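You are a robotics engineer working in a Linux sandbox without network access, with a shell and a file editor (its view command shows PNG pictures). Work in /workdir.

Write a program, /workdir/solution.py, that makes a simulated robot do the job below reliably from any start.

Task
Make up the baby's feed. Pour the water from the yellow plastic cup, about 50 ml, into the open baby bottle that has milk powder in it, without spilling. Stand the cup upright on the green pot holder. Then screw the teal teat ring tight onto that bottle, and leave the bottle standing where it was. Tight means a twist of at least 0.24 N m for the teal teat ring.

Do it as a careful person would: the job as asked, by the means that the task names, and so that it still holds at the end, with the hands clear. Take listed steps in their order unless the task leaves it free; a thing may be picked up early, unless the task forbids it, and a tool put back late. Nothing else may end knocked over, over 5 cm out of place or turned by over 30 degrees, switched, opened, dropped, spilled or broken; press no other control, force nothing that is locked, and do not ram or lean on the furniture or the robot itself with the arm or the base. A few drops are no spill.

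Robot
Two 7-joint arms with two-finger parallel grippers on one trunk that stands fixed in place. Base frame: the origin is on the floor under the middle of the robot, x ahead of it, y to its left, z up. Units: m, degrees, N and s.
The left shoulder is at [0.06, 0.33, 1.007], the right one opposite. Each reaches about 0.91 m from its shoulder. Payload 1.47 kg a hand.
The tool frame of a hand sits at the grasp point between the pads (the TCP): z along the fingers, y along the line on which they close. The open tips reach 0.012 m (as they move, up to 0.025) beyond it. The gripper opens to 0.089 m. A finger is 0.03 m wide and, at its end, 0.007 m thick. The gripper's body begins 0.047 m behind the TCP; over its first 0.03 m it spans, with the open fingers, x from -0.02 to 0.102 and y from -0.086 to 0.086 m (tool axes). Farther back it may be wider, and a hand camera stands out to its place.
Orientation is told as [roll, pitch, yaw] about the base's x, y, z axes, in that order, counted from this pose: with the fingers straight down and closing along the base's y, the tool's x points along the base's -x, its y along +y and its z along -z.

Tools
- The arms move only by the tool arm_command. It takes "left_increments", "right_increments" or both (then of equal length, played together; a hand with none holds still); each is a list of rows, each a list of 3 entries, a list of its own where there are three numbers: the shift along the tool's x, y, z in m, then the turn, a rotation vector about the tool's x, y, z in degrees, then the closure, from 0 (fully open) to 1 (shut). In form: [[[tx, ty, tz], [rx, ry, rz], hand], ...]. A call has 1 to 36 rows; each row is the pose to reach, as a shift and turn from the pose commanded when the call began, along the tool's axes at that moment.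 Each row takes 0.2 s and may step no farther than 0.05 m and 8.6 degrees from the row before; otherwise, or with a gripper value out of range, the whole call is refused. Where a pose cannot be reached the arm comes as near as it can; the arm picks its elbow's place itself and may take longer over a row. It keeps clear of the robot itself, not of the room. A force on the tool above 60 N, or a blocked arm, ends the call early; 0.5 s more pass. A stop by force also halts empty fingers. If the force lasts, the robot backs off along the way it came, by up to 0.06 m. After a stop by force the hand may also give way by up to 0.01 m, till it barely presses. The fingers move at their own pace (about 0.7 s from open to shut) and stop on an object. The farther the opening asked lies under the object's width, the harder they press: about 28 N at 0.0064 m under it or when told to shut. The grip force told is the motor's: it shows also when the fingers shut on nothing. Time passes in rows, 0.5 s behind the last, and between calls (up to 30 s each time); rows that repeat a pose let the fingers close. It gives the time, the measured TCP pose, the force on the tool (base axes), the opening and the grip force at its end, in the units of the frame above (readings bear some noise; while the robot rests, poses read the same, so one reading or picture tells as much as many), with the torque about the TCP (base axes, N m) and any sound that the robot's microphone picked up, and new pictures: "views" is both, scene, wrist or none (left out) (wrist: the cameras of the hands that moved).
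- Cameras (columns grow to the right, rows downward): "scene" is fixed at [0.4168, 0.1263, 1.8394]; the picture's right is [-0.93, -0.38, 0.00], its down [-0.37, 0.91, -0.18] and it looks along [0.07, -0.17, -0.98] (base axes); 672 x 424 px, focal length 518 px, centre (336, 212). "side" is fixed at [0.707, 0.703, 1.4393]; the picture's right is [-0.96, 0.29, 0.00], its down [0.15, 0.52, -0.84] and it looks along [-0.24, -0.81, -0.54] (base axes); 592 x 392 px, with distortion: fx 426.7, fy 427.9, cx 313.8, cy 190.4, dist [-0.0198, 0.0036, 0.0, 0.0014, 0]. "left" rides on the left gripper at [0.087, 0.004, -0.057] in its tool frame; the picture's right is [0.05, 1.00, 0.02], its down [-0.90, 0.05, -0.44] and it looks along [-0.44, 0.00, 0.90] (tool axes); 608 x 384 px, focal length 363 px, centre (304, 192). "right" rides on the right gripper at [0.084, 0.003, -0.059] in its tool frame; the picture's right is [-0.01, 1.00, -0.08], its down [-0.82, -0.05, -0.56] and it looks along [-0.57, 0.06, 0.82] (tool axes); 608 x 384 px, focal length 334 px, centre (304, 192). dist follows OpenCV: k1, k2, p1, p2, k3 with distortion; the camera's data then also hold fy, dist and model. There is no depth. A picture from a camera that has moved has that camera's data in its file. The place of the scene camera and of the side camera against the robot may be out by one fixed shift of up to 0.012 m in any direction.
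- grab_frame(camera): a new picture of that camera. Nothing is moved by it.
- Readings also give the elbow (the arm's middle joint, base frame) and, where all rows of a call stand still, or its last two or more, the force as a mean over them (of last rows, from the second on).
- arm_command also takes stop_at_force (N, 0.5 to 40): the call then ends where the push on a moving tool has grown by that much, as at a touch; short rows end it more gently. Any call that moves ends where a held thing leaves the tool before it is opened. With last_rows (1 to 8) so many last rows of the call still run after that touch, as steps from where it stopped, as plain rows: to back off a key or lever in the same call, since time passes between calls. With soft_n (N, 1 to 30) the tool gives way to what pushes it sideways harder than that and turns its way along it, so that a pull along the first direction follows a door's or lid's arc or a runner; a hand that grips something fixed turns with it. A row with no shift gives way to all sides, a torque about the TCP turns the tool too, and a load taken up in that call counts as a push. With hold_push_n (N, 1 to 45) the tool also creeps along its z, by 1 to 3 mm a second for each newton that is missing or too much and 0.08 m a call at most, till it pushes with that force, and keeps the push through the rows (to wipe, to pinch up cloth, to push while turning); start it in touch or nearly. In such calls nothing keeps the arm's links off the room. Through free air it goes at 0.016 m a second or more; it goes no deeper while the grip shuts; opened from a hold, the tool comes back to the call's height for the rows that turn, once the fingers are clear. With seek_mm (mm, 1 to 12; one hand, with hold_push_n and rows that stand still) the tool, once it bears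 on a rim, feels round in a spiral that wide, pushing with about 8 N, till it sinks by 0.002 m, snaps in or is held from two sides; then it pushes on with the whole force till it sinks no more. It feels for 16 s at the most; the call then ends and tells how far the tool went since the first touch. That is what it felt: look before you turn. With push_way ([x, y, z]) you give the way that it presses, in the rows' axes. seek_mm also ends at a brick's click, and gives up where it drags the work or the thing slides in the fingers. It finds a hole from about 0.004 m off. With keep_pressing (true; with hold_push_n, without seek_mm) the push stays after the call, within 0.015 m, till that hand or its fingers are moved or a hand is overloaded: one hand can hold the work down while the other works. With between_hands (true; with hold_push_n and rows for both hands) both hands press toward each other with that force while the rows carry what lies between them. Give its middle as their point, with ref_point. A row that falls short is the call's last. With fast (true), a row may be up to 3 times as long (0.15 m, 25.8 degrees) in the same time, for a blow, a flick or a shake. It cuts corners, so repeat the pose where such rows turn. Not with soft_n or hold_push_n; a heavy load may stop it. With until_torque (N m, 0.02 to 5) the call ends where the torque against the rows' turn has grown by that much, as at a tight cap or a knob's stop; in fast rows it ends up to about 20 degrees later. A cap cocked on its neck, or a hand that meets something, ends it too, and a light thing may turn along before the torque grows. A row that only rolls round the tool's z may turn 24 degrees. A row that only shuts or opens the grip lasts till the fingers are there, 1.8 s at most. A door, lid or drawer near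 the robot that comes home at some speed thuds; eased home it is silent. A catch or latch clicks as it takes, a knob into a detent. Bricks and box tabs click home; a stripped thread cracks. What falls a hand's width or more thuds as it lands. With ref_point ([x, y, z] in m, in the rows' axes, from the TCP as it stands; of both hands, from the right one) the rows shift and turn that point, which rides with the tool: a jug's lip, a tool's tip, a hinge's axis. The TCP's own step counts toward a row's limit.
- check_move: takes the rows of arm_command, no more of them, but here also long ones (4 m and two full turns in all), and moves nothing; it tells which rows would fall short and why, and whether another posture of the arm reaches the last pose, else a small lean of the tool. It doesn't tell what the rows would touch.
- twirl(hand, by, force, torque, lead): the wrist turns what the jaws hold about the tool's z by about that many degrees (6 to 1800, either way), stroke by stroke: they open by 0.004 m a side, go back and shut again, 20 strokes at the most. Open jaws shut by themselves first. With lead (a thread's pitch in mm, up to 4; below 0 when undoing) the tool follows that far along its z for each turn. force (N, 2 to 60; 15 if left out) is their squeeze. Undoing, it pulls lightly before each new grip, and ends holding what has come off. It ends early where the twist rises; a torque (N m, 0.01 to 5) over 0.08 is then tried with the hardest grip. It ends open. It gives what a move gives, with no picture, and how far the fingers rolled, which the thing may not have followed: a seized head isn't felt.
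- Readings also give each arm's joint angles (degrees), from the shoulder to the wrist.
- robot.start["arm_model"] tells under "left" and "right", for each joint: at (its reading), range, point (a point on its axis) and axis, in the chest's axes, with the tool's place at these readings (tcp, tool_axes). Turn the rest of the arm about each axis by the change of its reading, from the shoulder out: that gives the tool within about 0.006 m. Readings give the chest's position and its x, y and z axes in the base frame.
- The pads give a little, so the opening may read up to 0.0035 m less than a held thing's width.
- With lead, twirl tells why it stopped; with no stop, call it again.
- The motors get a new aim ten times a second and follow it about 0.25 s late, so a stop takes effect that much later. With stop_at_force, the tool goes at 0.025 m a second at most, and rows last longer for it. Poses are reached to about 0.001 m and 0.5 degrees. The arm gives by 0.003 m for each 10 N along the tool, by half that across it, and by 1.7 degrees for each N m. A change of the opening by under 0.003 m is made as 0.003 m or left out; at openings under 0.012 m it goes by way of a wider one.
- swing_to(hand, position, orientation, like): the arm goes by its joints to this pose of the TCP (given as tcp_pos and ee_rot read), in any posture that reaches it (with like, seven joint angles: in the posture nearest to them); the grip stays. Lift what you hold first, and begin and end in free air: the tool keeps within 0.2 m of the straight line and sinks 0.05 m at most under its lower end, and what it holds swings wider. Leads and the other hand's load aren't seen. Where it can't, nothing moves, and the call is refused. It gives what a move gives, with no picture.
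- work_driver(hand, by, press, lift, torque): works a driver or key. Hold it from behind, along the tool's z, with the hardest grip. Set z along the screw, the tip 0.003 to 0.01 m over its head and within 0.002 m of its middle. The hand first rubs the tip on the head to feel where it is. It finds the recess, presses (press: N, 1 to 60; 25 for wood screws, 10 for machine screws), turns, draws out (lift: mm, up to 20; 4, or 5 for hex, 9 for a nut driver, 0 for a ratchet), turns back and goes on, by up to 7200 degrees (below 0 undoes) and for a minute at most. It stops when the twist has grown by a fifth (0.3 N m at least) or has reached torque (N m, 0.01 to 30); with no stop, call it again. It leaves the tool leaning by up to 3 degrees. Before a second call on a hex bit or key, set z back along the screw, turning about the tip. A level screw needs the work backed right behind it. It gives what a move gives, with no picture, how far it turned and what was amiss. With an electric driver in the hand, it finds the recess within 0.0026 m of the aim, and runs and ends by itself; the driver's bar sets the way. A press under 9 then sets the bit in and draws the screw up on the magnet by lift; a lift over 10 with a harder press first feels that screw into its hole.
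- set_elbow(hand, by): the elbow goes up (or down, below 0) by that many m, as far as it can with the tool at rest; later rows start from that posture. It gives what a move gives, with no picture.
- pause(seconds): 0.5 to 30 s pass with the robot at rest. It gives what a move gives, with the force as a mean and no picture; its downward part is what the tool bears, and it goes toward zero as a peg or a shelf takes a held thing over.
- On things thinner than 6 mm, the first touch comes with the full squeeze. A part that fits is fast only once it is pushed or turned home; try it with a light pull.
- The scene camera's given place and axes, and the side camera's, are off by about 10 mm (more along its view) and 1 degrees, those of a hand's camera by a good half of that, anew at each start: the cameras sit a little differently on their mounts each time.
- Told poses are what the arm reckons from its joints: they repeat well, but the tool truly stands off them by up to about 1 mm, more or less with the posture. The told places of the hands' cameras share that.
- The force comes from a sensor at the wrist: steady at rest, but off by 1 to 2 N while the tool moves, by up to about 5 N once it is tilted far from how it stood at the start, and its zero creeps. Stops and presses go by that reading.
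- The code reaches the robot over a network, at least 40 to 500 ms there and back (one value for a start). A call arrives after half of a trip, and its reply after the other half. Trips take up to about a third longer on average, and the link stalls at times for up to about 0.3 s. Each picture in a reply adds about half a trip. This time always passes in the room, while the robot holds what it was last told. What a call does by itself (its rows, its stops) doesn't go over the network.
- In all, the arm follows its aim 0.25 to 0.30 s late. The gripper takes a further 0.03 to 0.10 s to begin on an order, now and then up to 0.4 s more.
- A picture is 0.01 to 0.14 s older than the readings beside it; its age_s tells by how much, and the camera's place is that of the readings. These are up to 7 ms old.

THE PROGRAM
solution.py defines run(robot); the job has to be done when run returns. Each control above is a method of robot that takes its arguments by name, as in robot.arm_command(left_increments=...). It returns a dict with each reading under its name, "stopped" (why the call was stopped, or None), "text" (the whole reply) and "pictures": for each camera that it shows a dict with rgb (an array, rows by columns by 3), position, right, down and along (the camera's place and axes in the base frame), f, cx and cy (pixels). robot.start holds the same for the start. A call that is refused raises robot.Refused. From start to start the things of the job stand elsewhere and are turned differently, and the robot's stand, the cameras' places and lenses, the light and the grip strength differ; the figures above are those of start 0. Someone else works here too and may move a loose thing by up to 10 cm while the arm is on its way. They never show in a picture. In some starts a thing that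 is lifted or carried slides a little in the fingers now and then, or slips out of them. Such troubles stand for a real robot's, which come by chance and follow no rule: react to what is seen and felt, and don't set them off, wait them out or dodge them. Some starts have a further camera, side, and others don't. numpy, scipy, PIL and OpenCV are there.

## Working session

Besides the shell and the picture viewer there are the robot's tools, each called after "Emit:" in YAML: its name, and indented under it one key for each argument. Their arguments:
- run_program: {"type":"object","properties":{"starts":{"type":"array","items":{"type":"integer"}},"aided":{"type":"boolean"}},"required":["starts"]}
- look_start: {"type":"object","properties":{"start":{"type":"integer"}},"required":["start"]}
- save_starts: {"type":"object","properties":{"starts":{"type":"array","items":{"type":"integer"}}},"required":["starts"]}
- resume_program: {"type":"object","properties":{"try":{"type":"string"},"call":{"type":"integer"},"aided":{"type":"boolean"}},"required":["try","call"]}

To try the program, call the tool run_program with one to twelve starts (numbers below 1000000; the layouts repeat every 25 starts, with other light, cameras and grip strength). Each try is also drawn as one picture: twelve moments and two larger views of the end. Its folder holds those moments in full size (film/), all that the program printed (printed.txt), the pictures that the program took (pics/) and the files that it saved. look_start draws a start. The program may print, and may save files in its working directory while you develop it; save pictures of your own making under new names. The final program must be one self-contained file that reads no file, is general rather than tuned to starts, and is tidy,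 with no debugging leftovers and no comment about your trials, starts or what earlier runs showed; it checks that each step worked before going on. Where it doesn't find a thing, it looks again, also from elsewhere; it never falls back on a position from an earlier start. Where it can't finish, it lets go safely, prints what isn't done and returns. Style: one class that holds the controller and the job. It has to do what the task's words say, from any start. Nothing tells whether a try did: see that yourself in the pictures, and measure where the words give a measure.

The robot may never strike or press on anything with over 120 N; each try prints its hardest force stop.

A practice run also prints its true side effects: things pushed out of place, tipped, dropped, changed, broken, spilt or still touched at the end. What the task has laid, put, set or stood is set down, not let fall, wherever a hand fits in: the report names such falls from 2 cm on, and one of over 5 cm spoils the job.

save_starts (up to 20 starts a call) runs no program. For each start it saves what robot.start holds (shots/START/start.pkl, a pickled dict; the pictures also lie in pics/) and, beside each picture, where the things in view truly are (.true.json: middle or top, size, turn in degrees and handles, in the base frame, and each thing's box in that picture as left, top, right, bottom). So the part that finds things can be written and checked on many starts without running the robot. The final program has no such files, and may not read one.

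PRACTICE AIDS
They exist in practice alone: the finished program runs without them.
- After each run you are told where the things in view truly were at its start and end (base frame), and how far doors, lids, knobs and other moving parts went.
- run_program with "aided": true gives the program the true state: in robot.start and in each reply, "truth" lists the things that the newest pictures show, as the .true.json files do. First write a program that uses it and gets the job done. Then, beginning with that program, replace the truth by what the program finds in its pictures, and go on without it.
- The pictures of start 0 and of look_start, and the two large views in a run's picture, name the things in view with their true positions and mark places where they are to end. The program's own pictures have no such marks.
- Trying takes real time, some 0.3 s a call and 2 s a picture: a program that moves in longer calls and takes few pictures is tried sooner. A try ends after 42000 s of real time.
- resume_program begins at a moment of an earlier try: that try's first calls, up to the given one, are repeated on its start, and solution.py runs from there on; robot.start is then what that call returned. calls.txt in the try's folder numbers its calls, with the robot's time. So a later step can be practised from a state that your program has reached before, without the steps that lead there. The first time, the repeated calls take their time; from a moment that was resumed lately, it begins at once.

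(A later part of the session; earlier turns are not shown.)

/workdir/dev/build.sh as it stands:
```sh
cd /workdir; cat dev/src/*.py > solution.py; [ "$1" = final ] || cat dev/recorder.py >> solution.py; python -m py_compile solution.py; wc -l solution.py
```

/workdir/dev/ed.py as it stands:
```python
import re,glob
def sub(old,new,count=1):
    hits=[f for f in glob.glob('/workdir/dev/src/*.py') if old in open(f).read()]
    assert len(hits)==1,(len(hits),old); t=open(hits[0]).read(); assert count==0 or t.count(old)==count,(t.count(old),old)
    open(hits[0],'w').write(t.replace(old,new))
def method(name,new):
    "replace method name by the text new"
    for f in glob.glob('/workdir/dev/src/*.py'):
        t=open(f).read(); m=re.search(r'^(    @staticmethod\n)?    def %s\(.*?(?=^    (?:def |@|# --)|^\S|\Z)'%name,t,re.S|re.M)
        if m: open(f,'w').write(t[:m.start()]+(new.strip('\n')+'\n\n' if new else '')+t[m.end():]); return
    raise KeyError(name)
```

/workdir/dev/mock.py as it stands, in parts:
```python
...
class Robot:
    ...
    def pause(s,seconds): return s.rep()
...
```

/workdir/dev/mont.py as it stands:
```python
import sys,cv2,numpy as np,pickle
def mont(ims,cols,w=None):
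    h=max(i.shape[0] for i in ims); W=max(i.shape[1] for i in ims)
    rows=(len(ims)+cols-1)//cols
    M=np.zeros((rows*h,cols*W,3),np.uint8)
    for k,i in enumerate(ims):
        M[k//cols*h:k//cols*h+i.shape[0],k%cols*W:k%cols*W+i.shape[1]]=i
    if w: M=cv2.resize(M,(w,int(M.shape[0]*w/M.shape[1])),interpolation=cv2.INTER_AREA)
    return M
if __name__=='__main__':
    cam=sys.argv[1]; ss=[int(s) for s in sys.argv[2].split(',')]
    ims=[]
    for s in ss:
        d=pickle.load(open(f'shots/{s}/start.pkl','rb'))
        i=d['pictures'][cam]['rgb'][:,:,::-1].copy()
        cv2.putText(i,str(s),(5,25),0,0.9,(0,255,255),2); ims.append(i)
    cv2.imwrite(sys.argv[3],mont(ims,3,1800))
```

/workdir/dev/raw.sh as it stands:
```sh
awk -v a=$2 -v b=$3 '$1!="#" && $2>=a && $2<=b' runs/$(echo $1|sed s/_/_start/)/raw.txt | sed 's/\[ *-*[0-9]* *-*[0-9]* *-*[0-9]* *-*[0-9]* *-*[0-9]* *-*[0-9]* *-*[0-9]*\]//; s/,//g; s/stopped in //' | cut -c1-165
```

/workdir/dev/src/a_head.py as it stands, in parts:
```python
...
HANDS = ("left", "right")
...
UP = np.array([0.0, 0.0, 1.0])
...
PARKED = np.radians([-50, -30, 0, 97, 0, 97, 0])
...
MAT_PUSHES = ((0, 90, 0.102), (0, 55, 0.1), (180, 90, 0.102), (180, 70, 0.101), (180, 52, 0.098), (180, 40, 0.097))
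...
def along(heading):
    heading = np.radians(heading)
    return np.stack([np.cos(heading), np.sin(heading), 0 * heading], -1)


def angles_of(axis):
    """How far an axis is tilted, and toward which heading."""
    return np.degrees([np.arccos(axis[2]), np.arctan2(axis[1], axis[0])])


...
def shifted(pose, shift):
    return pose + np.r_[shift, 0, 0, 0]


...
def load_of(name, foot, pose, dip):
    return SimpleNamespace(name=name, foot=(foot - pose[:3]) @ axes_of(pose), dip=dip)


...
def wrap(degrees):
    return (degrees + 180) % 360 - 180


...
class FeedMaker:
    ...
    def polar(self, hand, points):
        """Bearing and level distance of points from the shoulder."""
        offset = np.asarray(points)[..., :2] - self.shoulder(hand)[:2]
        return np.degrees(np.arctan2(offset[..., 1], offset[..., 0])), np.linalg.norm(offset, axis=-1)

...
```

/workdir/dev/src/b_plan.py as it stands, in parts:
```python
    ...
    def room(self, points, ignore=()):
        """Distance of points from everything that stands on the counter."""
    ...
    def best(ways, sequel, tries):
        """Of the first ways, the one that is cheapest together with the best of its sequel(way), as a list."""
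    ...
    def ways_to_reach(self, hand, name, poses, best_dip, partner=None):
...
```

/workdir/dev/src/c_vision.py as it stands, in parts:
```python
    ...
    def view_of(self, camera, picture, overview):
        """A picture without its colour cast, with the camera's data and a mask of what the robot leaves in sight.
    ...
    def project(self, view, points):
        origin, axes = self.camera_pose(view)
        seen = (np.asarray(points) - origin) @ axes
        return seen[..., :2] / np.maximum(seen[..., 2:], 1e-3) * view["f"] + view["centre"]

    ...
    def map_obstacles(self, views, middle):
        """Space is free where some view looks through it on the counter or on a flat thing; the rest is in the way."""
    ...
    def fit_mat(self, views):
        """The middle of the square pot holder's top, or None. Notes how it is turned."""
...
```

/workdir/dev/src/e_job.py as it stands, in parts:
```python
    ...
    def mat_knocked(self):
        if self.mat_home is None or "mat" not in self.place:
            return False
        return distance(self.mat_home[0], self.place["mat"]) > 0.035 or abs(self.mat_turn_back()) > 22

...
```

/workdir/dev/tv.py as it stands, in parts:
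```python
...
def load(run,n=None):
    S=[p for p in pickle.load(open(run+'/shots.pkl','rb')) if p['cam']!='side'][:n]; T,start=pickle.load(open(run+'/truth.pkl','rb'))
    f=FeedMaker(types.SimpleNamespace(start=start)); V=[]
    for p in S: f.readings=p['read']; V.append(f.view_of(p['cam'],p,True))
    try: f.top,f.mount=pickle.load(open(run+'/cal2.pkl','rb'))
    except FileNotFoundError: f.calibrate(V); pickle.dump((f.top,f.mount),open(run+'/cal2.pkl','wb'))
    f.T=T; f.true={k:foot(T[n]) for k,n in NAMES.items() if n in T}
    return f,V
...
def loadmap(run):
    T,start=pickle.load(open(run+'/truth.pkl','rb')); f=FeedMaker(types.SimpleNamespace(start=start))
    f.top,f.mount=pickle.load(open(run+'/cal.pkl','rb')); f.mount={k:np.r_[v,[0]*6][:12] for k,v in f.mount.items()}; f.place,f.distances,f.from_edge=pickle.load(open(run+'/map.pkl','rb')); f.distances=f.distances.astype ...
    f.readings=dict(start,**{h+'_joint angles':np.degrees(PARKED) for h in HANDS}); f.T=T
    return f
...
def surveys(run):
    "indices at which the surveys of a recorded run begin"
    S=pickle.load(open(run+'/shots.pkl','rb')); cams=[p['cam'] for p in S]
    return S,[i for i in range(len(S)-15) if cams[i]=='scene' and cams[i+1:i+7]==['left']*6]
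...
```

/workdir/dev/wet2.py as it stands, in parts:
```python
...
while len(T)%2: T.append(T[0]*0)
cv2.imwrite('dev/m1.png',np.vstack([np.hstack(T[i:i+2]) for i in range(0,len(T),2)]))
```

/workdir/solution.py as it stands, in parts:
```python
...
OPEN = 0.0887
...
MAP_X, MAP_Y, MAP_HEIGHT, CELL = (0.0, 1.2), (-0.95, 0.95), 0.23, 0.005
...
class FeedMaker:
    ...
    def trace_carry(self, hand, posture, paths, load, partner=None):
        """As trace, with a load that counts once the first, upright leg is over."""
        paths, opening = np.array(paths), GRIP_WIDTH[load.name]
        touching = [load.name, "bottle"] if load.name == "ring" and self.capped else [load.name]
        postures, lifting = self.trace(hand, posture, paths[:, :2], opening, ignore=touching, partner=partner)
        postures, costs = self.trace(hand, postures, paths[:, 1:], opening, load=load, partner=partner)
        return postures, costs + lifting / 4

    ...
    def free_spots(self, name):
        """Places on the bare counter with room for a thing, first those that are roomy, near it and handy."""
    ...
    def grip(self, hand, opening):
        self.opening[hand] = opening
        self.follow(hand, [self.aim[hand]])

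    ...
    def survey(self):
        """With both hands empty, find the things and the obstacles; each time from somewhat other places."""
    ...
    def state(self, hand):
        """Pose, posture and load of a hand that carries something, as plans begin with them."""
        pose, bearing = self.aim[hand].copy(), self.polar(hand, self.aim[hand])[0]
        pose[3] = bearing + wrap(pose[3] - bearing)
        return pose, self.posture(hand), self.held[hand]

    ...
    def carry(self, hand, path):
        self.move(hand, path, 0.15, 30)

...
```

```bash
cd /workdir && python - <<'E'
import sys; sys.path.insert(0,'dev')
from tv import *
ims=[]
for s,call in ((6000,'145'),(6003,'145')):
    run='runs/055_start%d'%s; S=pickle.load(open(run+'/shots.pkl','rb')); f=loadmap(run)
    p=[q for q in S if q['cam']=='scene'][-1]; f.readings=p['read']; v=f.view_of('scene',p,False)
    line=[l for l in open(run+'/raw.txt') if l.startswith(call+' ')][0]; tcp=np.array(eval(line[line.index('['):line.index(']')+1])); print(tcp)
    im=np.ascontiguousarray(np.uint8(p['rgb'])[:,:,::-1]); u=f.project(v,np.array([tcp-.02*UP]))[0]; cv2.circle(im,tuple(u.round().astype(int)),4,(0,0,255),-1); ims.append(cv2.resize(im,(800,505)))
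cv2.imwrite('dev/m1.png',np.hstack(ims))
E
```

```text
[0.7 0.4 0.9]
[0.6 0.4 0.9]
numpy/_core/fromnumeric.py:3860: RuntimeWarning: Mean of empty slice.
  return _methods._mean(a, axis=axis, dtype=dtype,
numpy/_core/_methods.py:144: RuntimeWarning: invalid value encountered in scalar divide
  ret = ret.dtype.type(ret / rcount)
```

View /workdir/dev/m1.png

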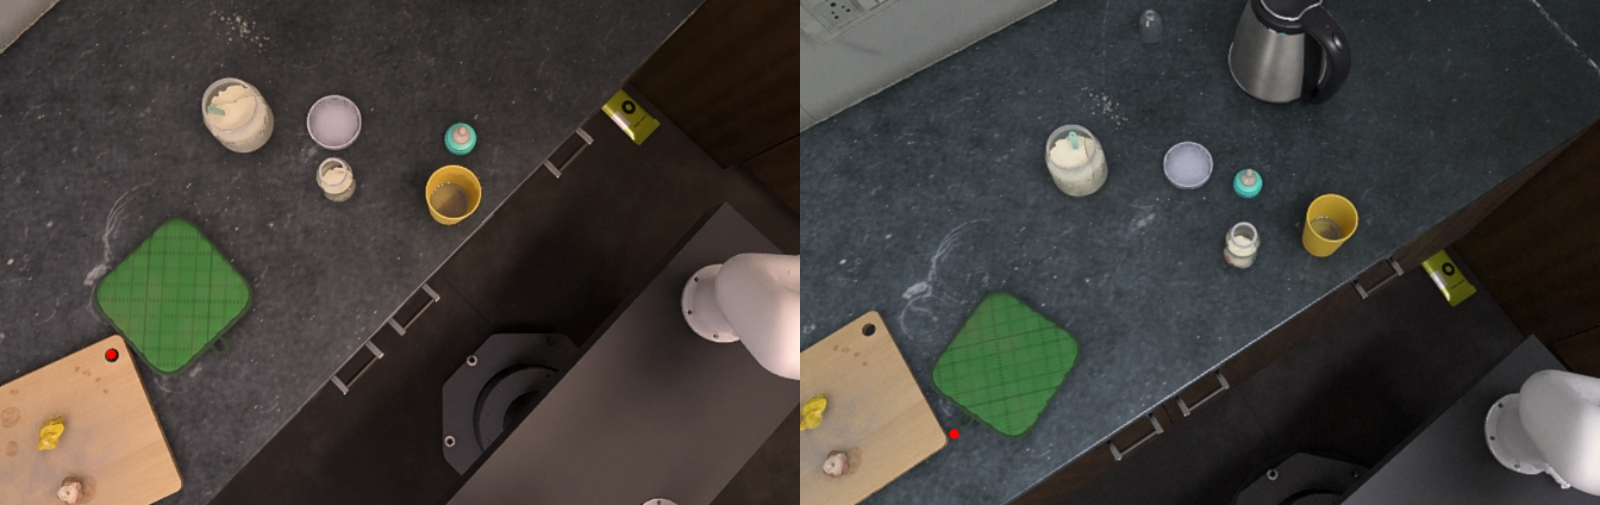

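```bash
cd /workdir && python - <<'E'
import sys; sys.path.insert(0,'dev')
from ed import sub,method
method('pushing_poses','''
    def pushing_poses(self, hand):
        """Poses on the bare counter beside the sides of the pot holder by which it goes toward its former place."""
        middle = self.place["mat"]
        bearing, toward = self.polar(hand, middle)[0], angles_of(self.mat_home[0] - middle)[1]
        for push, (turn, dip, far) in itertools.product(self.mat_turn + np.arange(0, 360, 90), MAT_PUSHES):
            if abs(wrap(push - toward)) < 68 and self.room(middle - 0.135 * along(push + [-15, 15])).min() > 0.004:
                pose = np.r_[middle + 0.03 * UP - far * along(push), bearing + wrap(push + turn - bearing), 0, dip]
                yield shifted(pose, -0.02 * along(push)), load_of("mat", middle, pose, dip)
''')
method('plan_pushing','''
    def plan_pushing(self):
        poses = {hand: list(self.pushing_poses(hand)) for hand in HANDS}
        ways = [way for hand in HANDS if poses[hand]
                for way in self.best(self.ways_to_reach(hand, "mat", poses[hand], 90), self.ways_to_push_mat, 8)]
        return min(ways, key=lambda way: way.cost, default=None)
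''')
E
cat > dev/t14.py <<'E'
import sys; sys.path.insert(0,'dev')
from tv import *
from multiprocessing import Pool
def one(s):
    run='runs/055_start%d'%s; f=loadmap(run); S,I=surveys(run); out=[]; home=None
    for i in I:
        W=[]
        for p in S[i:i+19]:
            if p['cam']=='scene' and W: break
            f.readings=p['read']; W.append(f.view_of(p['cam'],p,True))
        f.place['mat']=f.fit_mat(W); f.map_obstacles(W,(f.place['mat']+f.place['ring'])/2)
        f.readings=dict(f.readings,**{h+'_joint angles':np.degrees(PARKED) for h in HANDS})
        if home is None: home=f.mat_home=(f.place['mat'],f.mat_turn); continue
        if not f.mat_knocked(): out.append('home'); continue
        w=f.plan_pushing(); d=(home[0]-f.place['mat'])[:2]*1e3
        out.append('%s %s'%(d.round(),w and (w.hand[0],((f.place['mat']-w.path[-1,:3])[:2]*1e3).round(),w.path[-1,5])))
    return s,out
with Pool(4) as P:
    for s,o in P.map(one,[6000,6003,7006,6010,6013,6018,6021,6024]): print(s,*o,sep='\n   ')
E
python dev/t14.py 2>&1 | grep -v Warn
```

```text
6000
   [-34. -25.] ('l', array([-120.,   16.]), np.float64(70.0))
   [-32. -44.] ('l', array([-121.,    4.]), np.float64(70.0))
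   [-32. -44.] ('l', array([-121.,    0.]), np.float64(70.0))
   [-32. -44.] ('l', array([-121.,    4.]), np.float64(70.0))
6003
   [46. -2.] ('l', array([115.,  42.]), np.float64(90.0))
   [ 58. -33.] ('l', array([115.,  41.]), np.float64(90.0))
   [ 57. -34.] ('l', array([115.,  41.]), np.float64(90.0))
   [ 57. -34.] ('l', array([115.,  42.]), np.float64(90.0))
7006
   [-49.  54.] ('l', array([-52., 105.]), np.float64(40.0))
   home
6010
   [ 33. -36.] ('l', array([118.,  30.]), np.float64(90.0))
   home
6013
   [-10.  73.] ('l', array([ 15., 121.]), np.float64(90.0))
   home
6018
   [-33.  21.] ('r', array([ -5., 122.]), np.float64(90.0))
   [-32.  63.] ('r', array([ -3., 122.]), np.float64(90.0))
   [-33.  62.] ('r', array([-121.,    0.]), np.float64(70.0))
   [-32.  62.] ('r', array([-121.,   -3.]), np.float64(70.0))
6021
   [-51.  -3.] ('l', array([-110.,   39.]), np.float64(40.0))
   home
6024
   [45. 44.] ('l', array([ 65., 103.]), np.float64(90.0))
   home
```

```bash
cd /workdir; cat dev/exp_rec_cup.py dev/scen.py; cat dev/keys.py | head -20
```

```text
def experiment(f,spy):
    kind=SCEN.get(tuple(np.round(spy.start['left_tcp_pos'],4).tolist())); spy.log('SCENARIO',kind); print(kind); rng=np.random.default_rng(int(spy.start['left_tcp_pos'][0]*1e4)); done=[]
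    def over(*a): raise StopAsyncIteration
    if kind=='cup': f.cap=over
    g=f.bring_over
    def bring_over(h,foot):
        L=f.held[h]
        if done or L.name!=kind or not (f.tight if kind=='bottle' else f.poured): return g(h,foot)
        done.append(1); pose,q,_=f.state(h); ways=[]
        for s in itertools.islice(f.free_spots(kind),14):
            if f.from_edge[int(s[0]/CELL),int((s[1]+.95)/CELL)]<.1: continue
            for hd in f.polar(h,s)[0]+np.arange(-160,161,40):
                end=np.r_[s+.064*UP,hd,0,L.dip+70]; ways.append([pose,np.r_[pose[:2],f.top+.2,pose[3:]],np.r_[s+.2*UP,f.polar(h,s)[0],0,80],shifted(end,.13*UP),end])
        c=f.trace_carry(h,q,ways,L)[1]+rng.uniform(0,4,len(ways))
        if np.isinf(c.min()): over()
        f.carry(h,np.array(ways[c.argmin()])); f.astride[h]=f.held.pop(h).name; f.grip(h,OPEN); spy.pause(seconds=1); raise RuntimeError('laid over')
    f.bring_over=bring_over
    m=f.map_obstacles
    def mapped(*a): m(*a); spy.log('LYING',{n:(angles_of(x),(f.place[n]+x*OUTLINE[n][1][1]/2-spy.T[NAMES[n]]['centre'])*1e3) for n,x in f.lying.items()})
    f.map_obstacles=mapped
import sys,pickle,glob,numpy as np
S={}
for a in sys.argv[1:]:
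    n,k=a.split('='); st=pickle.load(open(sorted(glob.glob(f'runs/*_start{n}/truth.pkl'))[-1],'rb'))[1]; S[tuple(np.round(st['left_tcp_pos'],4).tolist())]=k
assert len(S)==len(sys.argv)-1
open('solution.py','a').write(open('dev/exp_rec.py').read()+'\nSCEN=%r\n'%S)
KEYS= [24275, 24135, 23974, 23632, 25366, 24702, 24726, 25446, 24458, 25533, 24141, 24439]
```

```bash
cd /workdir && cat > dev/exp_mat2.py <<'E'

def experiment(f,spy):
    rng=np.random.default_rng(int(spy.start['left_tcp_pos'][0]*1e4)); done=[]; home=[]; job=f.run; g=f.bring_over; rm=f.return_mat
    def tell(tag):
        r=spy.grab_frame(camera='scene'); print(tag,[(t['centre'],t['yaw'],t['tilt']) for t in r['truth'] if t['name'] in('plastic cup','pot holder')])
    def return_mat(): rm(); tell('pushed, call %d'%spy.count)
    def run():
        f.survey(); home.extend((f.place['mat'],f.mat_turn)); tell('before')
        def ok(g):
            ring=g[0]+.11*along(np.arange(0,360,30.))+.012*UP; f.mat_home=g
            return min(f.room(ring).min(),.008)*300+min(f.from_edge[int(g[0][0]/CELL),int((g[0][1]+.95)/CELL)],.11)*100+rng.uniform(0,.5)-9*(f.plan_pushing() is None)
        f.mat_home=max([(home[0]+.075*along(a),home[1]+rng.choice([-20,20])) for a in np.arange(0,360,30.)],key=ok)
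        for k in range(2):
            if f.mat_knocked() and f.plan_pushing(): rm(); f.survey()
        f.mat_home=None; tell('staged'); job()
    def bring_over(h,foot):
        L=f.held[h]
        if done or L.name!='cup' or not f.poured: return g(h,foot)
        done.append(1); pose,q,_=f.state(h); ways=[]; f.place['cup']=f.place['mat']; f.mat_home=tuple(home)
        for s in [f.place['mat']+.012*UP,*itertools.islice(f.free_spots('cup'),5)]:
            if f.from_edge[int(s[0]/CELL),int((s[1]+.95)/CELL)]<.12: continue
            for hd in f.polar(h,s)[0]+np.arange(-160,161,40):
                end=np.r_[s+.064*UP,hd,0,L.dip+70]; ways.append([pose,np.r_[pose[:2],f.top+.2,pose[3:]],np.r_[s+.2*UP,f.polar(h,s)[0],0,80],shifted(end,.13*UP),end])
        c=f.trace_carry(h,q,ways,L)[1]+rng.uniform(0,4,len(ways)) if ways else np.array([np.inf])
        if np.isinf(c.min()): raise RuntimeError('staged without a fall')
        f.carry(h,np.array(ways[c.argmin()])); f.astride[h]=f.held.pop(h).name; f.grip(h,OPEN); spy.pause(seconds=1); tell('laid'); raise RuntimeError('laid over')
    f.run,f.bring_over,f.return_mat=run,bring_over,return_mat
E
sh dev/build.sh; cat dev/exp_mat2.py >> solution.py; python -m py_compile solution.py
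```

```text
1744 solution.py
```

Emit:
run_program:
  starts: [6000,6003,7006,6012,6015,6018,6020,6023]
  aided: true

```text
start 6000: the program ran to its end; ended at 1034 s after 533 calls; force stops 0; side effects: none; picture: runs/056_start6000/film.png
truly, at the start (base frame, m): plastic cup middle [0.481, -0.121, 0.904], turned 179.0 degrees; baby bottle middle [0.619, -0.03, 0.9], turned 118.0 degrees; pot holder middle [0.645, 0.214, 0.86], turned 109.0 degrees; teal teat ring middle [0.537, -0.205, 0.881], turned -100.0 degrees
truly, at the end (base frame, m): plastic cup middle [0.631, 0.248, 0.914], turned -165.0 degrees; baby bottle middle [0.619, -0.03, 0.9], turned 118.0 degrees; pot holder middle [0.624, 0.25, 0.86], turned 90.0 degrees
truly, parts that move: kettle switch turns from 0 (shut) to 12 (open) degrees: 0 at the start, 0 to 0 on the way, 0 at the end; kettle lid turns from 0 (shut) to 80 (open) degrees: -0 at the start, -0 to -0 on the way, -0 at the end; left middle cupboard door turns from 0 (shut) to 92 (open) degrees: 0 at the start, 0 to 0 on the way, 0 at the end; right middle cupboard door turns from 0 (shut) to 92 (open) degrees: 0 at the start, 0 to 0 on the way, 0 at the end
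before [([0.481, -0.121, 0.904], 179.0, 0), ([0.645, 0.214, 0.86], 109.0, 0)]
staged [([0.481, -0.121, 0.904], 179.0, 0), ([0.674, 0.261, 0.86], 89.0, 0)]
laid [([0.601, 0.099, 0.887], 156.0, 85), ([0.674, 0.261, 0.86], 89.0, 0)]
Trouble: laid over
pushed, call 266 [([0.601, 0.099, 0.887], 156.0, 85), ([0.624, 0.25, 0.86], 90.0, 0)]
Trouble: the cup slipped out of the left hand
Trouble: the mat is out of sight
The ring is tight at 0.39 N m after 788 degrees.
Not done: putting the pot holder back

start 6003: the program ran to its end; ended at 942 s after 471 calls; force stops 0; side effects: none; picture: runs/056_start6003/film.png
truly, at the start (base frame, m): plastic cup middle [0.498, -0.25, 0.9], turned -68.0 degrees; baby bottle middle [0.561, -0.134, 0.896], turned -107.0 degrees; pot holder middle [0.704, 0.227, 0.856], turned -1.0 degrees; kettle switch middle [0.682, -0.404, 1.038], turned to 0.0 degrees (shut 0.0, open 12.0)
truly, at the end (base frame, m): plastic cup middle [0.703, 0.258, 0.91], turned -159.0 degrees; baby bottle middle [0.56, -0.134, 0.896], turned -107.0 degrees; pot holder middle [0.707, 0.257, 0.856], turned 17.0 degrees
truly, parts that move: kettle switch turns from 0 (shut) to 12 (open) degrees: 0 at the start, 0 to 0 on the way, 0 at the end; kettle lid turns from 0 (shut) to 80 (open) degrees: -0 at the start, -0 to -0 on the way, -0 at the end; left socket switch turns from -7 (shut) to 7 (open) degrees: -7 at the start, -7 to -7 on the way, -7 at the end; left middle cupboard door turns from 0 (shut) to 92 (open) degrees: 0 at the start, 0 to 0 on the way, 0 at the end
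before [([0.498, -0.25, 0.9], -68.0, 0), ([0.704, 0.227, 0.856], -1.0, 0)]
staged [([0.498, -0.25, 0.9], -68.0, 0), ([0.637, 0.259, 0.856], 14.0, 0)]
laid [([0.608, 0.03, 0.883], -105.0, 85), ([0.637, 0.259, 0.856], 14.0, 0)]
Trouble: laid over
pushed, call 264 [([0.608, 0.03, 0.883], -105.0, 85), ([0.707, 0.256, 0.856], 16.0, 0)]
pushed, call 304 [([0.608, 0.03, 0.883], -105.0, 85), ([0.707, 0.256, 0.856], 16.0, 0)]
The ring is tight at 0.40 N m after 790 degrees.
Not done: putting the pot holder back

start 7006: the program ran to its end; ended at 844 s after 427 calls; force stops 0; side effects: none; picture: runs/056_start7006/film.png
truly, at the start (base frame, m): plastic cup middle [0.458, 0.343, 0.903], turned -131.0 degrees; baby bottle middle [0.716, 0.515, 0.899], turned 93.0 degrees; pot holder middle [0.276, 0.535, 0.858], turned 18.0 degrees
truly, at the end (base frame, m): plastic cup middle [0.29, 0.537, 0.913], turned -88.0 degrees; baby bottle middle [0.717, 0.514, 0.899], turned 91.0 degrees; pot holder middle [0.289, 0.538, 0.858], turned 17.0 degrees
truly, parts that move: ceiling light switch turns from -7 (shut) to 7 (open) degrees: 7 at the start, 7 to 7 on the way, 7 at the end; sink light switch turns from -7 (shut) to 7 (open) degrees: -7 at the start, -7 to -7 on the way, -7 at the end; left socket switch turns from -7 (shut) to 7 (open) degrees: -7 at the start, -7 to -7 on the way, -7 at the end; right socket switch turns from -7 (shut) to 7 (open) degrees: -7 at the start, -7 to -7 on the way, -7 at the end; kettle lid turns from 0 (shut) to 80 (open) degrees: -0 at the start, -0 to -0 on the way, -0 at the end; kettle switch turns from 0 (shut) to 12 (open) degrees: 0 at the start, 0 to 0 on the way, 0 at the end; left middle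 cupboard door turns from 0 (shut) to 92 (open) degrees: 0 at the start, 0 to 0 on the way, 0 at the end; right middle cupboard door turns from 0 (shut) to 92 (open) degrees: 0 at the start, 0 to 0 on the way, 0 at the end
before [([0.458, 0.343, 0.903], -131.0, 0), ([0.276, 0.535, 0.858], 18.0, 0)]
staged [([0.458, 0.343, 0.903], -131.0, 0), ([0.324, 0.478, 0.858], 26.0, 0)]
laid [([0.611, 0.139, 0.885], 69.0, 85), ([0.324, 0.478, 0.858], 26.0, 0)]
Trouble: laid over
pushed, call 238 [([0.611, 0.139, 0.885], 69.0, 85), ([0.288, 0.538, 0.858], 17.0, 0)]
The ring is tight at 0.40 N m after 788 degrees.
The feed is made up.

start 6012: the program ran to its end; ended at 955 s after 506 calls; force stops 0; side effects: pot holder was pushed out of place; picture: runs/056_start6012/film.png
truly, at the start (base frame, m): plastic cup middle [0.582, 0.034, 0.891], turned -40.0 degrees; baby bottle middle [0.471, -0.149, 0.887], turned 51.0 degrees; pot holder middle [0.645, 0.228, 0.847], turned 10.0 degrees; teal teat ring middle [0.498, -0.219, 0.868], turned -52.0 degrees; milk powder jar middle [0.704, 0.011, 0.888], turned -54.0 degrees
truly, at the end (base frame, m): plastic cup middle [0.686, 0.287, 0.901], turned -98.0 degrees; baby bottle middle [0.47, -0.149, 0.887], turned 50.0 degrees; pot holder middle [0.688, 0.291, 0.847], turned -12.0 degrees; kettle switch middle [0.631, -0.491, 1.03], turned to 0.0 degrees (shut 0.0, open 12.0)
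truly, parts that move: kettle switch turns from 0 (shut) to 12 (open) degrees: 0 at the start, 0 to 0 on the way, 0 at the end; kettle lid turns from 0 (shut) to 80 (open) degrees: -0 at the start, -0 to -0 on the way, -0 at the end; left middle cupboard door turns from 0 (shut) to 92 (open) degrees: 0 at the start, 0 to 0 on the way, 0 at the end
before [([0.582, 0.034, 0.891], -40.0, 0), ([0.645, 0.228, 0.847], 10.0, 0)]
staged [([0.582, 0.034, 0.891], -40.0, 0), ([0.688, 0.291, 0.847], -12.0, 0)]
laid [([0.684, 0.24, 0.883], -170.0, 87), ([0.688, 0.291, 0.847], -12.0, 0)]
Trouble: laid over
pushed, call 276 [([0.56, 0.111, 0.891], -103.0, 0), ([0.688, 0.291, 0.847], -12.0, 0)]
pushed, call 335 [([0.561, 0.11, 0.891], -103.0, 0), ([0.688, 0.291, 0.847], -12.0, 0)]
The ring is tight at 0.44 N m after 791 degrees.
Not done: putting the pot holder back

start 6015: the program ran to its end; ended at 927 s after 483 calls; force stops 0; side effects: none; picture: runs/056_start6015/film.png
truly, at the start (base frame, m): plastic cup middle [0.575, -0.001, 0.901], turned -121.0 degrees; baby bottle middle [0.821, 0.093, 0.897], turned 50.0 degrees; pot holder middle [0.496, 0.326, 0.856], turned 121.0 degrees
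truly, at the end (base frame, m): plastic cup middle [0.495, 0.323, 0.91], turned 158.0 degrees; baby bottle middle [0.821, 0.091, 0.897], turned 47.0 degrees; pot holder middle [0.503, 0.317, 0.856], turned 120.0 degrees
truly, parts that move: right socket switch turns from -7 (shut) to 7 (open) degrees: -7 at the start, -7 to -7 on the way, -7 at the end; kettle switch turns from 0 (shut) to 12 (open) degrees: 0 at the start, 0 to 0 on the way, 0 at the end; kettle lid turns from 0 (shut) to 80 (open) degrees: -0 at the start, -0 to -0 on the way, -0 at the end; left middle cupboard door turns from 0 (shut) to 92 (open) degrees: 0 at the start, 0 to 0 on the way, 0 at the end
before [([0.575, -0.001, 0.901], -121.0, 0), ([0.496, 0.326, 0.856], 121.0, 0)]
staged [([0.575, -0.001, 0.901], -121.0, 0), ([0.564, 0.341, 0.856], 106.0, 0)]
laid [([0.527, -0.077, 0.883], -20.0, 85), ([0.564, 0.341, 0.856], 106.0, 0)]
Trouble: laid over
pushed, call 237 [([0.527, -0.077, 0.883], -20.0, 85), ([0.503, 0.317, 0.856], 120.0, 0)]
Trouble: the cup slipped out of the left hand
The ring is tight at 0.41 N m after 790 degrees.
The feed is made up.

start 6018: the program ran to its end; ended at 1041 s after 555 calls; force stops 0; side effects: pot holder was pushed out of place; picture: runs/056_start6018/film.png
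truly, at the start (base frame, m): plastic cup middle [0.487, -0.319, 0.892], turned 70.0 degrees; baby bottle middle [0.711, -0.562, 0.888], turned 79.0 degrees; pot holder middle [0.608, -0.127, 0.847], turned -109.0 degrees; kettle switch middle [0.277, -0.694, 1.03], turned to 0.0 degrees (shut 0.0, open 12.0); kettle lid middle [0.384, -0.689, 1.026], turned to -0.0 degrees (shut 0.0, open 80.0); teal teat ring middle [0.321, -0.524, 0.869], turned -141.0 degrees; jar lid middle [0.478, -0.46, 0.849], turned -174.0 degrees; electric kettle middle [0.357, -0.69, 0.938], turned -177.0 degrees
truly, at the end (base frame, m): plastic cup middle [0.592, -0.184, 0.902], turned 40.0 degrees; baby bottle middle [0.711, -0.561, 0.888], turned 78.0 degrees; pot holder middle [0.594, -0.181, 0.847], turned -83.0 degrees; kettle switch middle [0.277, -0.694, 1.03], turned to 0.0 degrees (shut 0.0, open 12.0); kettle lid middle [0.384, -0.689, 1.026], turned to -0.0 degrees (shut 0.0, open 80.0); electric kettle middle [0.357, -0.69, 0.938], turned -177.0 degrees
truly, parts that move: kettle switch turns from 0 (shut) to 12 (open) degrees: 0 at the start, 0 to 0 on the way, 0 at the end; kettle lid turns from 0 (shut) to 80 (open) degrees: -0 at the start, -0 to -0 on the way, -0 at the end; right socket switch turns from -7 (shut) to 7 (open) degrees: -7 at the start, -7 to -7 on the way, -7 at the end; left socket switch turns from -7 (shut) to 7 (open) degrees: -7 at the start, -7 to -7 on the way, -7 at the end; left middle cupboard door turns from 0 (shut) to 92 (open) degrees: 0 at the start, 0 to 0 on the way, 0 at the end; sink light switch turns from -7 (shut) to 7 (open) degrees: -7 at the start, -7 to -7 on the way, -7 at the end; ceiling light switch turns from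 -7 (shut) to 7 (open) degrees: 7 at the start, 7 to 7 on the way, 7 at the end; right middle cupboard door turns from 0 (shut) to 92 (open) degrees: 0 at the start, 0 to 0 on the way, 0 at the end
before [([0.487, -0.319, 0.892], 70.0, 0), ([0.608, -0.127, 0.847], -109.0, 0)]
staged [([0.487, -0.319, 0.892], 70.0, 0), ([0.643, -0.193, 0.847], -89.0, 0)]
Trouble: staged without a fall
pushed, call 305 [([0.46, -0.23, 0.892], 27.0, 0), ([0.594, -0.181, 0.847], -83.0, 0)]
pushed, call 364 [([0.421, -0.25, 0.892], 26.0, 0), ([0.594, -0.181, 0.847], -83.0, 0)]
The ring is tight at 0.43 N m after 790 degrees.
Not done: putting the pot holder back

start 6020: the program ran to its end; ended at 790 s after 404 calls; force stops 0; side effects: none; picture: runs/056_start6020/film.png
truly, at the start (base frame, m): plastic cup middle [0.725, -0.2, 0.901], turned -9.0 degrees; baby bottle middle [0.51, -0.175, 0.897], turned 101.0 degrees; pot holder middle [0.504, 0.141, 0.857], turned 28.0 degrees; teal teat ring middle [0.611, -0.243, 0.878], turned -123.0 degrees
truly, at the end (base frame, m): plastic cup middle [0.509, 0.145, 0.911], turned -29.0 degrees; baby bottle middle [0.51, -0.175, 0.897], turned 101.0 degrees; pot holder middle [0.505, 0.136, 0.857], turned 28.0 degrees
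truly, parts that move: kettle lid turns from 0 (shut) to 80 (open) degrees: -0 at the start, -0 to -0 on the way, -0 at the end; kettle switch turns from 0 (shut) to 12 (open) degrees: 0 at the start, 0 to 0 on the way, 0 at the end; left middle cupboard door turns from 0 (shut) to 92 (open) degrees: 0 at the start, 0 to 0 on the way, 0 at the end; right middle cupboard door turns from 0 (shut) to 92 (open) degrees: 0 at the start, 0 to 0 on the way, 0 at the end
before [([0.725, -0.2, 0.901], -9.0, 0), ([0.504, 0.141, 0.857], 28.0, 0)]
staged [([0.725, -0.2, 0.901], -9.0, 0), ([0.54, 0.085, 0.857], 8.0, 0)]
Trouble: staged without a fall
pushed, call 237 [([0.46, 0.27, 0.901], -19.0, 0), ([0.504, 0.136, 0.857], 28.0, 0)]
The ring is tight at 0.41 N m after 832 degrees.
The feed is made up.

start 6023: the program ran to its end; ended at 817 s after 444 calls; force stops 0; side effects: none; picture: runs/056_start6023/film.png
truly, at the start (base frame, m): plastic cup middle [0.436, -0.04, 0.91], turned -99.0 degrees; baby bottle middle [0.484, -0.186, 0.906], turned 84.0 degrees; pot holder middle [0.54, 0.164, 0.865], turned 6.0 degrees; teal teat ring middle [0.588, -0.204, 0.887], turned -97.0 degrees; jar lid middle [0.627, -0.096, 0.866], turned -74.0 degrees
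truly, at the end (base frame, m): plastic cup middle [0.534, 0.153, 0.92], turned 29.0 degrees; baby bottle middle [0.484, -0.186, 0.906], turned 83.0 degrees; pot holder middle [0.541, 0.163, 0.865], turned 7.0 degrees
truly, parts that move: kettle switch turns from 0 (shut) to 12 (open) degrees: 0 at the start, 0 to 0 on the way, 0 at the end; kettle lid turns from 0 (shut) to 80 (open) degrees: -0 at the start, -0 to -0 on the way, -0 at the end; left middle cupboard door turns from 0 (shut) to 92 (open) degrees: 0 at the start, 0 to 0 on the way, 0 at the end
before [([0.436, -0.04, 0.91], -99.0, 0), ([0.54, 0.164, 0.865], 6.0, 0)]
staged [([0.436, -0.04, 0.91], -99.0, 0), ([0.53, 0.226, 0.865], 26.0, 0)]
laid [([0.612, 0.057, 0.892], 51.0, 85), ([0.53, 0.226, 0.865], 26.0, 0)]
Trouble: laid over
pushed, call 218 [([0.601, 0.043, 0.892], 69.0, 85), ([0.541, 0.163, 0.865], 7.0, 0)]
Trouble: there is no clear way to put the cup down
The ring is tight at 0.39 N m after 787 degrees.
The feed is made up.
```

```bash
cd /workdir; for s in 6000 6015 6023; do echo == $s; awk '/clear_hands/{n++} n>=1' runs/056_start$s/log.txt | cut -c1-170 | grep -v -E "refit ring|update_load ring" | head -42; done
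```

```text
== 6000
421 clear_hands call 213 pic 88
489   map_obstacles top 0.8536 0.854 mat [681 257] [ 7.2 -3.5] cup [553  84] [-47.6 -14. ] bottle [619 -30] [ 0.4 -0.3] ring [ 536 -205] [-0.4 -0.8] jar [780   0] [-8. -2
518   touch_down 3.9
593   map_obstacles top 0.8535 0.854 mat [631 246] [ 7.2 -3.7] cup [553  84] [-47.3 -14.9] bottle [619 -30] [ 0.7 -0.9] ring [ 536 -206] [-0.3 -1.2] jar [785   0] [-3. -2
593 shift call 306 pic 128 cup [500.   50.  853.5]
593 grasp call 306 pic 128 cup left 2.7 [16.  15.  86.1] [ 28  37  -2  76 -12  73  46]
617   refit cup pic 128 [0.6 0.9] err [-46.8 -13.9] q0.00
619   refit cup pic 129 [-0.  -0.1] err [-46.8 -14. ] q0.00
619   refit cup pic 129 [0.1 0. ] err [-46.7 -14. ] q0.00
624   grasp w71.9
627 clear_hands call 317 pic 130
696   map_obstacles top 0.8544 0.854 mat [631 249] [ 7.4 -0.7] cup [561 104] [-47.4 -17.1] bottle [619 -30] [ 0.5 -0.2] ring [ 536 -205] [-0.3 -0.6] jar [785   0] [-3. -2
696 grasp call 362 pic 150 cup left 2.3 [18.9 15.  96.1] [24 41 -1 67 -5 85 43]
718   refit cup pic 150 [ 0.6 -0.1] err [-46.8 -17.2] q0.00
720   refit cup pic 151 [0.3 0.1] err [-46.5 -17.1] q0.00
720   refit cup pic 151 [0.1 0. ] err [-46.4 -17.1] q0.00
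725   grasp w68.4
742   refit mat pic 153 None err None q0.00
742   find mat None
745   refit mat pic 154 None err None q0.00
745   find mat None
749 clear_hands call 380 pic 155
751   update_load cup [-59.5   0.4  18.7] dip11.7 q0.0 w68.4 err [ 0.1 -0.1  0.1] tilt 1.8/1
756   touch_down -4.5
762   refit cup pic 156 [-0.6 -3.1] err [-0.3 -1.8] q0.00
823   map_obstacles top 0.8540 0.854 mat [631 247] [ 7.2 -2.5] cup [630 248] [-0.4  0.2] bottle [619 -30] [ 0.6 -0.6] ring [ 536 -205] [-0.5 -1. ] jar [785   0] [-3. -2.]
823 grasp call 429 pic 176 bottle left 1.9 [-62.8   0.    8. ] [  15   28    6  115  127   54 -154]
850   refit bottle pic 176 [-0.3 -0.3] err [ 0.3 -0.9] q0.00
852   refit bottle pic 177 [-0.3  1.8] err [-0.   0.9] q0.00
852   refit bottle pic 177 [0.3 0.2] err [0.3 1.1] q0.00
858   grasp w52.4
858 grasp call 438 pic 178 ring right 1.4 [44.6  0.  90. ] [ 14  10   0 119   0  49 -29]
870   grasp w45.1
880 seat call 448 pic 180
886   touch_down -0.0
890 EXTRA {'the right tool went since the first touch': [-0.0006, -0.0011, -0.007]}
890 screw call 458 pic 186
1016   screw [-0.07, 0.0, 0.39] 788
1030   refit bottle pic 187 [ 0.2 -1.5] err [ 0.5 -0.5] q0.00
1034 end real 3417
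== 6015
363 clear_hands call 182 pic 72
425   map_obstacles top 0.8515 0.851 mat [558 338] [-5.7 -2.4] cup [ 513 -124] [-13.6 -47.8] bottle [497 129] [-1.2 -0.6] ring [ 595 -179] [-0.9 -0.3] jar [670 115] [-10.
456   touch_down -1.6
529   map_obstacles top 0.8507 0.851 mat [496 317] [-6.2  1. ] cup [ 513 -124] [-13.3 -47.9] bottle [498 129] [-0.8 -0.4] ring [ 595 -179] [-0.3 -0.7] jar [675 115] [-5. 
529 grasp call 277 pic 112 cup left 2.3 [ 75.2 -15.  111.8] [ 29  19   8 112  25  28  89]
560   refit cup pic 112 [0.4 3.1] err [-12.9 -44.8] q0.00
562   refit cup pic 113 [ 0.9 -0.3] err [-12.  -45.2] q0.00
562   refit cup pic 113 [-0.3 -0.1] err [-12.3 -45.2] q0.00
568   grasp w68.8
571 clear_hands call 288 pic 114
634   map_obstacles top 0.8523 0.851 mat [496 318] [-6.3  1.5] cup [ 630 -165] [-21.8 -45.7] bottle [498 129] [-0.8 -0.6] ring [ 595 -179] [-0.6 -0.2] jar [675 115] [-5. 
634 grasp call 333 pic 134 cup right 3.4 [ 65.5 -15.  111.6] [ 32  43  -6  67 -20  78 -28]
660   refit cup pic 134 [-0.1  2.4] err [-22.  -43.2] q0.00
662   refit cup pic 135 [ 0.6 -0.1] err [-21.3 -43.4] q0.00
662   refit cup pic 135 [-0.2 -0. ] err [-21.5 -43.4] q0.00
668   grasp w68.0
680   refit mat pic 137 [-1.2  4.7] err [-7.4  6.2] q0.00
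684   update_load cup [-46.8  -0.1  37.3] dip27.5 q0.0 w67.6 err [0.2 0.1 0.7] tilt 1.2/1
690   touch_down -2.8
695   refit cup pic 139 [-2.7 -2.3] err [-2.1 -2.1] q0.00
700 grasp call 358 pic 140 bottle left 2.0 [35.4  0.   8. ] [ 60  19  -6 131 -85  81 150]
710   refit bottle pic 140 [-1.1  0.9] err [-1.9  0.2] q0.00
712   refit bottle pic 141 [-0.9 -1.4] err [-2.8 -1.2] q0.00
712   refit bottle pic 141 [0.1 1.2] err [-2.7  0. ] q0.00
717   grasp w51.2
717 grasp call 367 pic 142 ring right 1.7 [15.7  0.  90. ] [ 15  21   0 104   0  54   0]
731   grasp w45.2
736 seat call 377 pic 144
742   touch_down -1.8
746 EXTRA {'the right tool went since the first touch': [-0.0007, -0.0006, -0.0068]}
746 screw call 387 pic 150
868   screw [0.09, -0.01, 0.42] 790
883   refit bottle pic 151 [1.9 2.4] err [0.2 1.5] q0.00
888 shift call 465 pic 152 bottle [820.3  92.6 850.6]
888 grasp call 465 pic 152 bottle left 1.7 [-39.3   0.   55. ] [ 70 -13 -48 150   7   5 -26]
899   refit bottle pic 152 [ 0.3 -0.3] err [0.4 1.2] q0.00
900   refit bottle pic 153 [0.2 0.1] err [0.6 1.3] q0.00
900   refit bottle pic 153 [-0.1 -0. ] err [0.5 1.2] q0.00
905   grasp w52.4
917   touch_down 1.7
923   refit bottle pic 154 [ 0.5 -0.3] err [-0.2  1.3] q0.00
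926 end real 4025
== 6023
316 clear_hands call 165 pic 69
375   map_obstacles top 0.8593 0.86 mat [527 225] [-2.5 -1. ] cup [567  80] [-44.8  23.7] bottle [ 483 -185] [-0.4  0. ] ring [ 587 -203] [-0.3  0.8] jar [695  -9] [ 6. -
400   touch_down 0.1
468   map_obstacles top 0.8602 0.86 mat [538 156] [-2.4 -6.6] cup [552  53] [-48.3  10.2] bottle [ 483 -185] [-0.5  0. ] ring [ 587 -203] [-0.1  0.5] jar [695  -4] [6. 3.
468 grasp call 258 pic 109 cup left 6.4 [-11.5   0.   85.7] [27 33  0 83 -1 59 16]
490   refit cup pic 109 [ 0.4 -1.2] err [-47.9   9. ] q0.00
491   refit cup pic 110 [-0.1  0.1] err [-47.9   9. ] q0.00
491   refit cup pic 110 [ 0.1 -0. ] err [-47.9   9. ] q0.00
496   grasp w71.3
496 clear_hands call 266 pic 111
504   update_load cup [-74.1   0.7   6.2] dip1.5 q0.0 w70.4 err [-1.  -1.1  0.9] tilt 1.6/1
512   touch_down 0.3
517   refit cup pic 112 [-1.6 -0.3] err [-2.6 -0.3] q0.00
571   map_obstacles top 0.8590 0.86 mat [538 155] [-2.3 -7.3] cup [480 -48] [-0.   1.4] bottle [ 483 -185] [-0.4  0.3] ring [ 587 -203] [-0.2  0.8] jar [685   0] [-5.  7.
571 grasp call 315 pic 132 cup left 0.6 [-42.   0.  20.] [ 41  24   0 146   0 -60   0]
598   refit cup pic 132 [-1.3 -0.4] err [-1.3  1. ] q0.00
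599   refit cup pic 133 [0.3 0.2] err [-0.9  1.3] q0.00
599   refit cup pic 133 [-0.2 -0.1] err [-1.1  1.2] q0.00
604   grasp w68.0
615   refit mat pic 135 [-4.5 -1.5] err [-6.8 -8.8] q0.00
622   update_load cup [-51.1  -0.1  27.3] dip20.6 q0.0 w68.0 err [-0.1  0.3 -1. ] tilt 0.4/0
627   touch_down -1.9
632   refit cup pic 137 [-1.7 -0.2] err [-1.5  1. ] q0.00
637 grasp call 342 pic 138 bottle left 1.5 [-5.6  0.   8. ] [  74   34   -8  106 -105   62  143]
647   refit bottle pic 138 [ 0.6 -0.7] err [ 0.2 -0.4] q0.00
649   refit bottle pic 139 [-0.7  0.3] err [-0.5 -0.1] q0.00
649   refit bottle pic 139 [0.2 0.1] err [-0.3 -0. ] q0.00
654   grasp w52.0
654 grasp call 351 pic 140 ring right 1.3 [28.5  0.  90. ] [ 13  18   0 107   0  53 -14]
668   grasp w45.2
673 seat call 360 pic 142
678   touch_down -5.2
678 screw call 369 pic 148
799   screw [-0.04, -0.01, 0.36] 787
812   refit bottle pic 149 [ 1.3 -0.1] err [ 1.  -0.2] q0.00
817 end real 4141
```

```bash
cd /workdir && grep -E "^(31[0-9]) " runs/056_start6000/raw.txt | cut -c1-170; echo; grep -E "^(28[2-9]) " runs/056_start6015/raw.txt | cut -c1-170; python - <<'E'
import pickle,cv2,numpy as np
T=[]
for s,I in ((6000,(129,130,152,153,154)),(6015,(113,114)),(6012,()),(6018,())):
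    S=pickle.load(open('runs/056_start%d/shots.pkl'%s,'rb'))
    if not I: I=[max(i for i,p in enumerate(S) if p['cam']=='scene' and 'survey' in p['tag'])]
    for i in I:
        im=cv2.resize(np.ascontiguousarray(np.uint8(S[i]['rgb'])[:,:,::-1]),(560,354)); cv2.putText(im,'%d:%d %s'%(s,i,S[i]['cam']),(5,20),0,.6,(255,0,255),2); T.append(im)
cv2.imwrite('dev/m1.png',np.vstack([np.hstack(T[i:i+3]) for i in (0,3,6)]))
E
```

```text
310 617.0 arm_c l [0.6087, 0.0937, 1.0216] [-15.2, 3.7, -164.9] [1.3, 0.0, -1.0] [0.04, 0.2, 0.05] 0.0889 0.1 [ 30  33  -2  61 -12  92  44] 
312 618.6 arm_c l [0.6287, 0.0853, 0.9589] [-15.2, 3.7, -164.9] [1.0, 0.2, -0.9] [0.02, 0.16, 0.04] 0.0889 0.0 [ 30  38  -2  63 -12  85  45] 
314 622.8 arm_c l [0.6283, 0.1047, 0.892] [-15.2, 3.8, -164.9] [1.1, -0.3, -0.9] [0.07, 0.17, 0.05] 0.0889 0.0 [ 28  37  -2  76 -12  74  46] 
315 623.9 arm_c l [0.6285, 0.1051, 0.892] [-15.2, 3.8, -165.0] [1.1, 0.2, -0.5] [0.11, 0.16, 0.07] 0.0719 27.6 [ 28  37  -2  76 -12  74  46] 
316 625.8 arm_c l [0.626, 0.1042, 0.9402] [-14.6, 5.3, -165.5] [1.1, 0.4, -0.4] [-0.03, 0.17, 0.05] 0.0508 0.1 [ 29  33  -3  74 -13  77  45] stopped in row 5 (left hand):
317 627.1 pause l [0.6259, 0.1041, 0.9398] [-14.6, 5.2, -165.5] [1.1, 0.2, -0.9] [0.0, 0.17, 0.04] 0.0508 0.0 [ 29  34  -2  74 -13  77  45] 
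318 629.0 arm_c l [0.6259, 0.1041, 0.9399] [-14.6, 5.2, -165.5] [1.1, 0.1, -1.0] [0.02, 0.17, 0.04] 0.0889 0.0 [ 29  34  -2  74 -13  77  45] 
319 631.1 arm_c l [0.625, 0.0853, 1.0073] [-14.6, 5.2, -165.5] [1.1, 0.2, -1.0] [0.01, 0.17, 0.05] 0.0889 0.1 [ 30  36  -2  59 -12  90  44] 

283 562.1 arm_c l [0.5175, -0.0372, 0.9548] [15.9, -21.1, -110.5] [0.1, -1.3, 0.3] [0.19, 0.03, 0.01] 0.0888 0.0 [ 26  10   9 114  23  36  90] 
285 566.8 arm_c l [0.5278, -0.0649, 0.8926] [16.0, -21.0, -110.5] [0.4, -1.1, 0.3] [0.15, 0.06, 0.0] 0.0888 0.2 [ 28  19  10 112  24  28  90] 
286 568.0 arm_c l [0.5279, -0.0649, 0.8927] [16.0, -21.1, -110.5] [0.2, -0.8, 0.7] [0.14, 0.04, 0.0] 0.0688 28.1 [ 28  19  10 112  24  28  89] 
287 570.0 arm_c l [0.5273, -0.0645, 1.0016] [15.9, -21.0, -110.4] [0.2, -0.8, -0.5] [0.07, 0.01, 0.0] 0.0508 0.0 [ 28  11   8 104  19  43  97] stopped in row 7 (left hand
288 571.3 pause l [0.5273, -0.0644, 1.0016] [16.0, -21.1, -110.5] [0.4, -0.9, 0.5] [0.14, 0.07, -0.02] 0.0508 0.0 [ 28  11   8 104  19  43  96] 
289 572.6 arm_c l [0.5273, -0.0645, 1.0017] [16.0, -21.1, -110.5] [0.2, -0.9, 0.3] [0.12, 0.04, 0.0] 0.0888 0.0 [ 28  11   8 104  19  43  96] 
```

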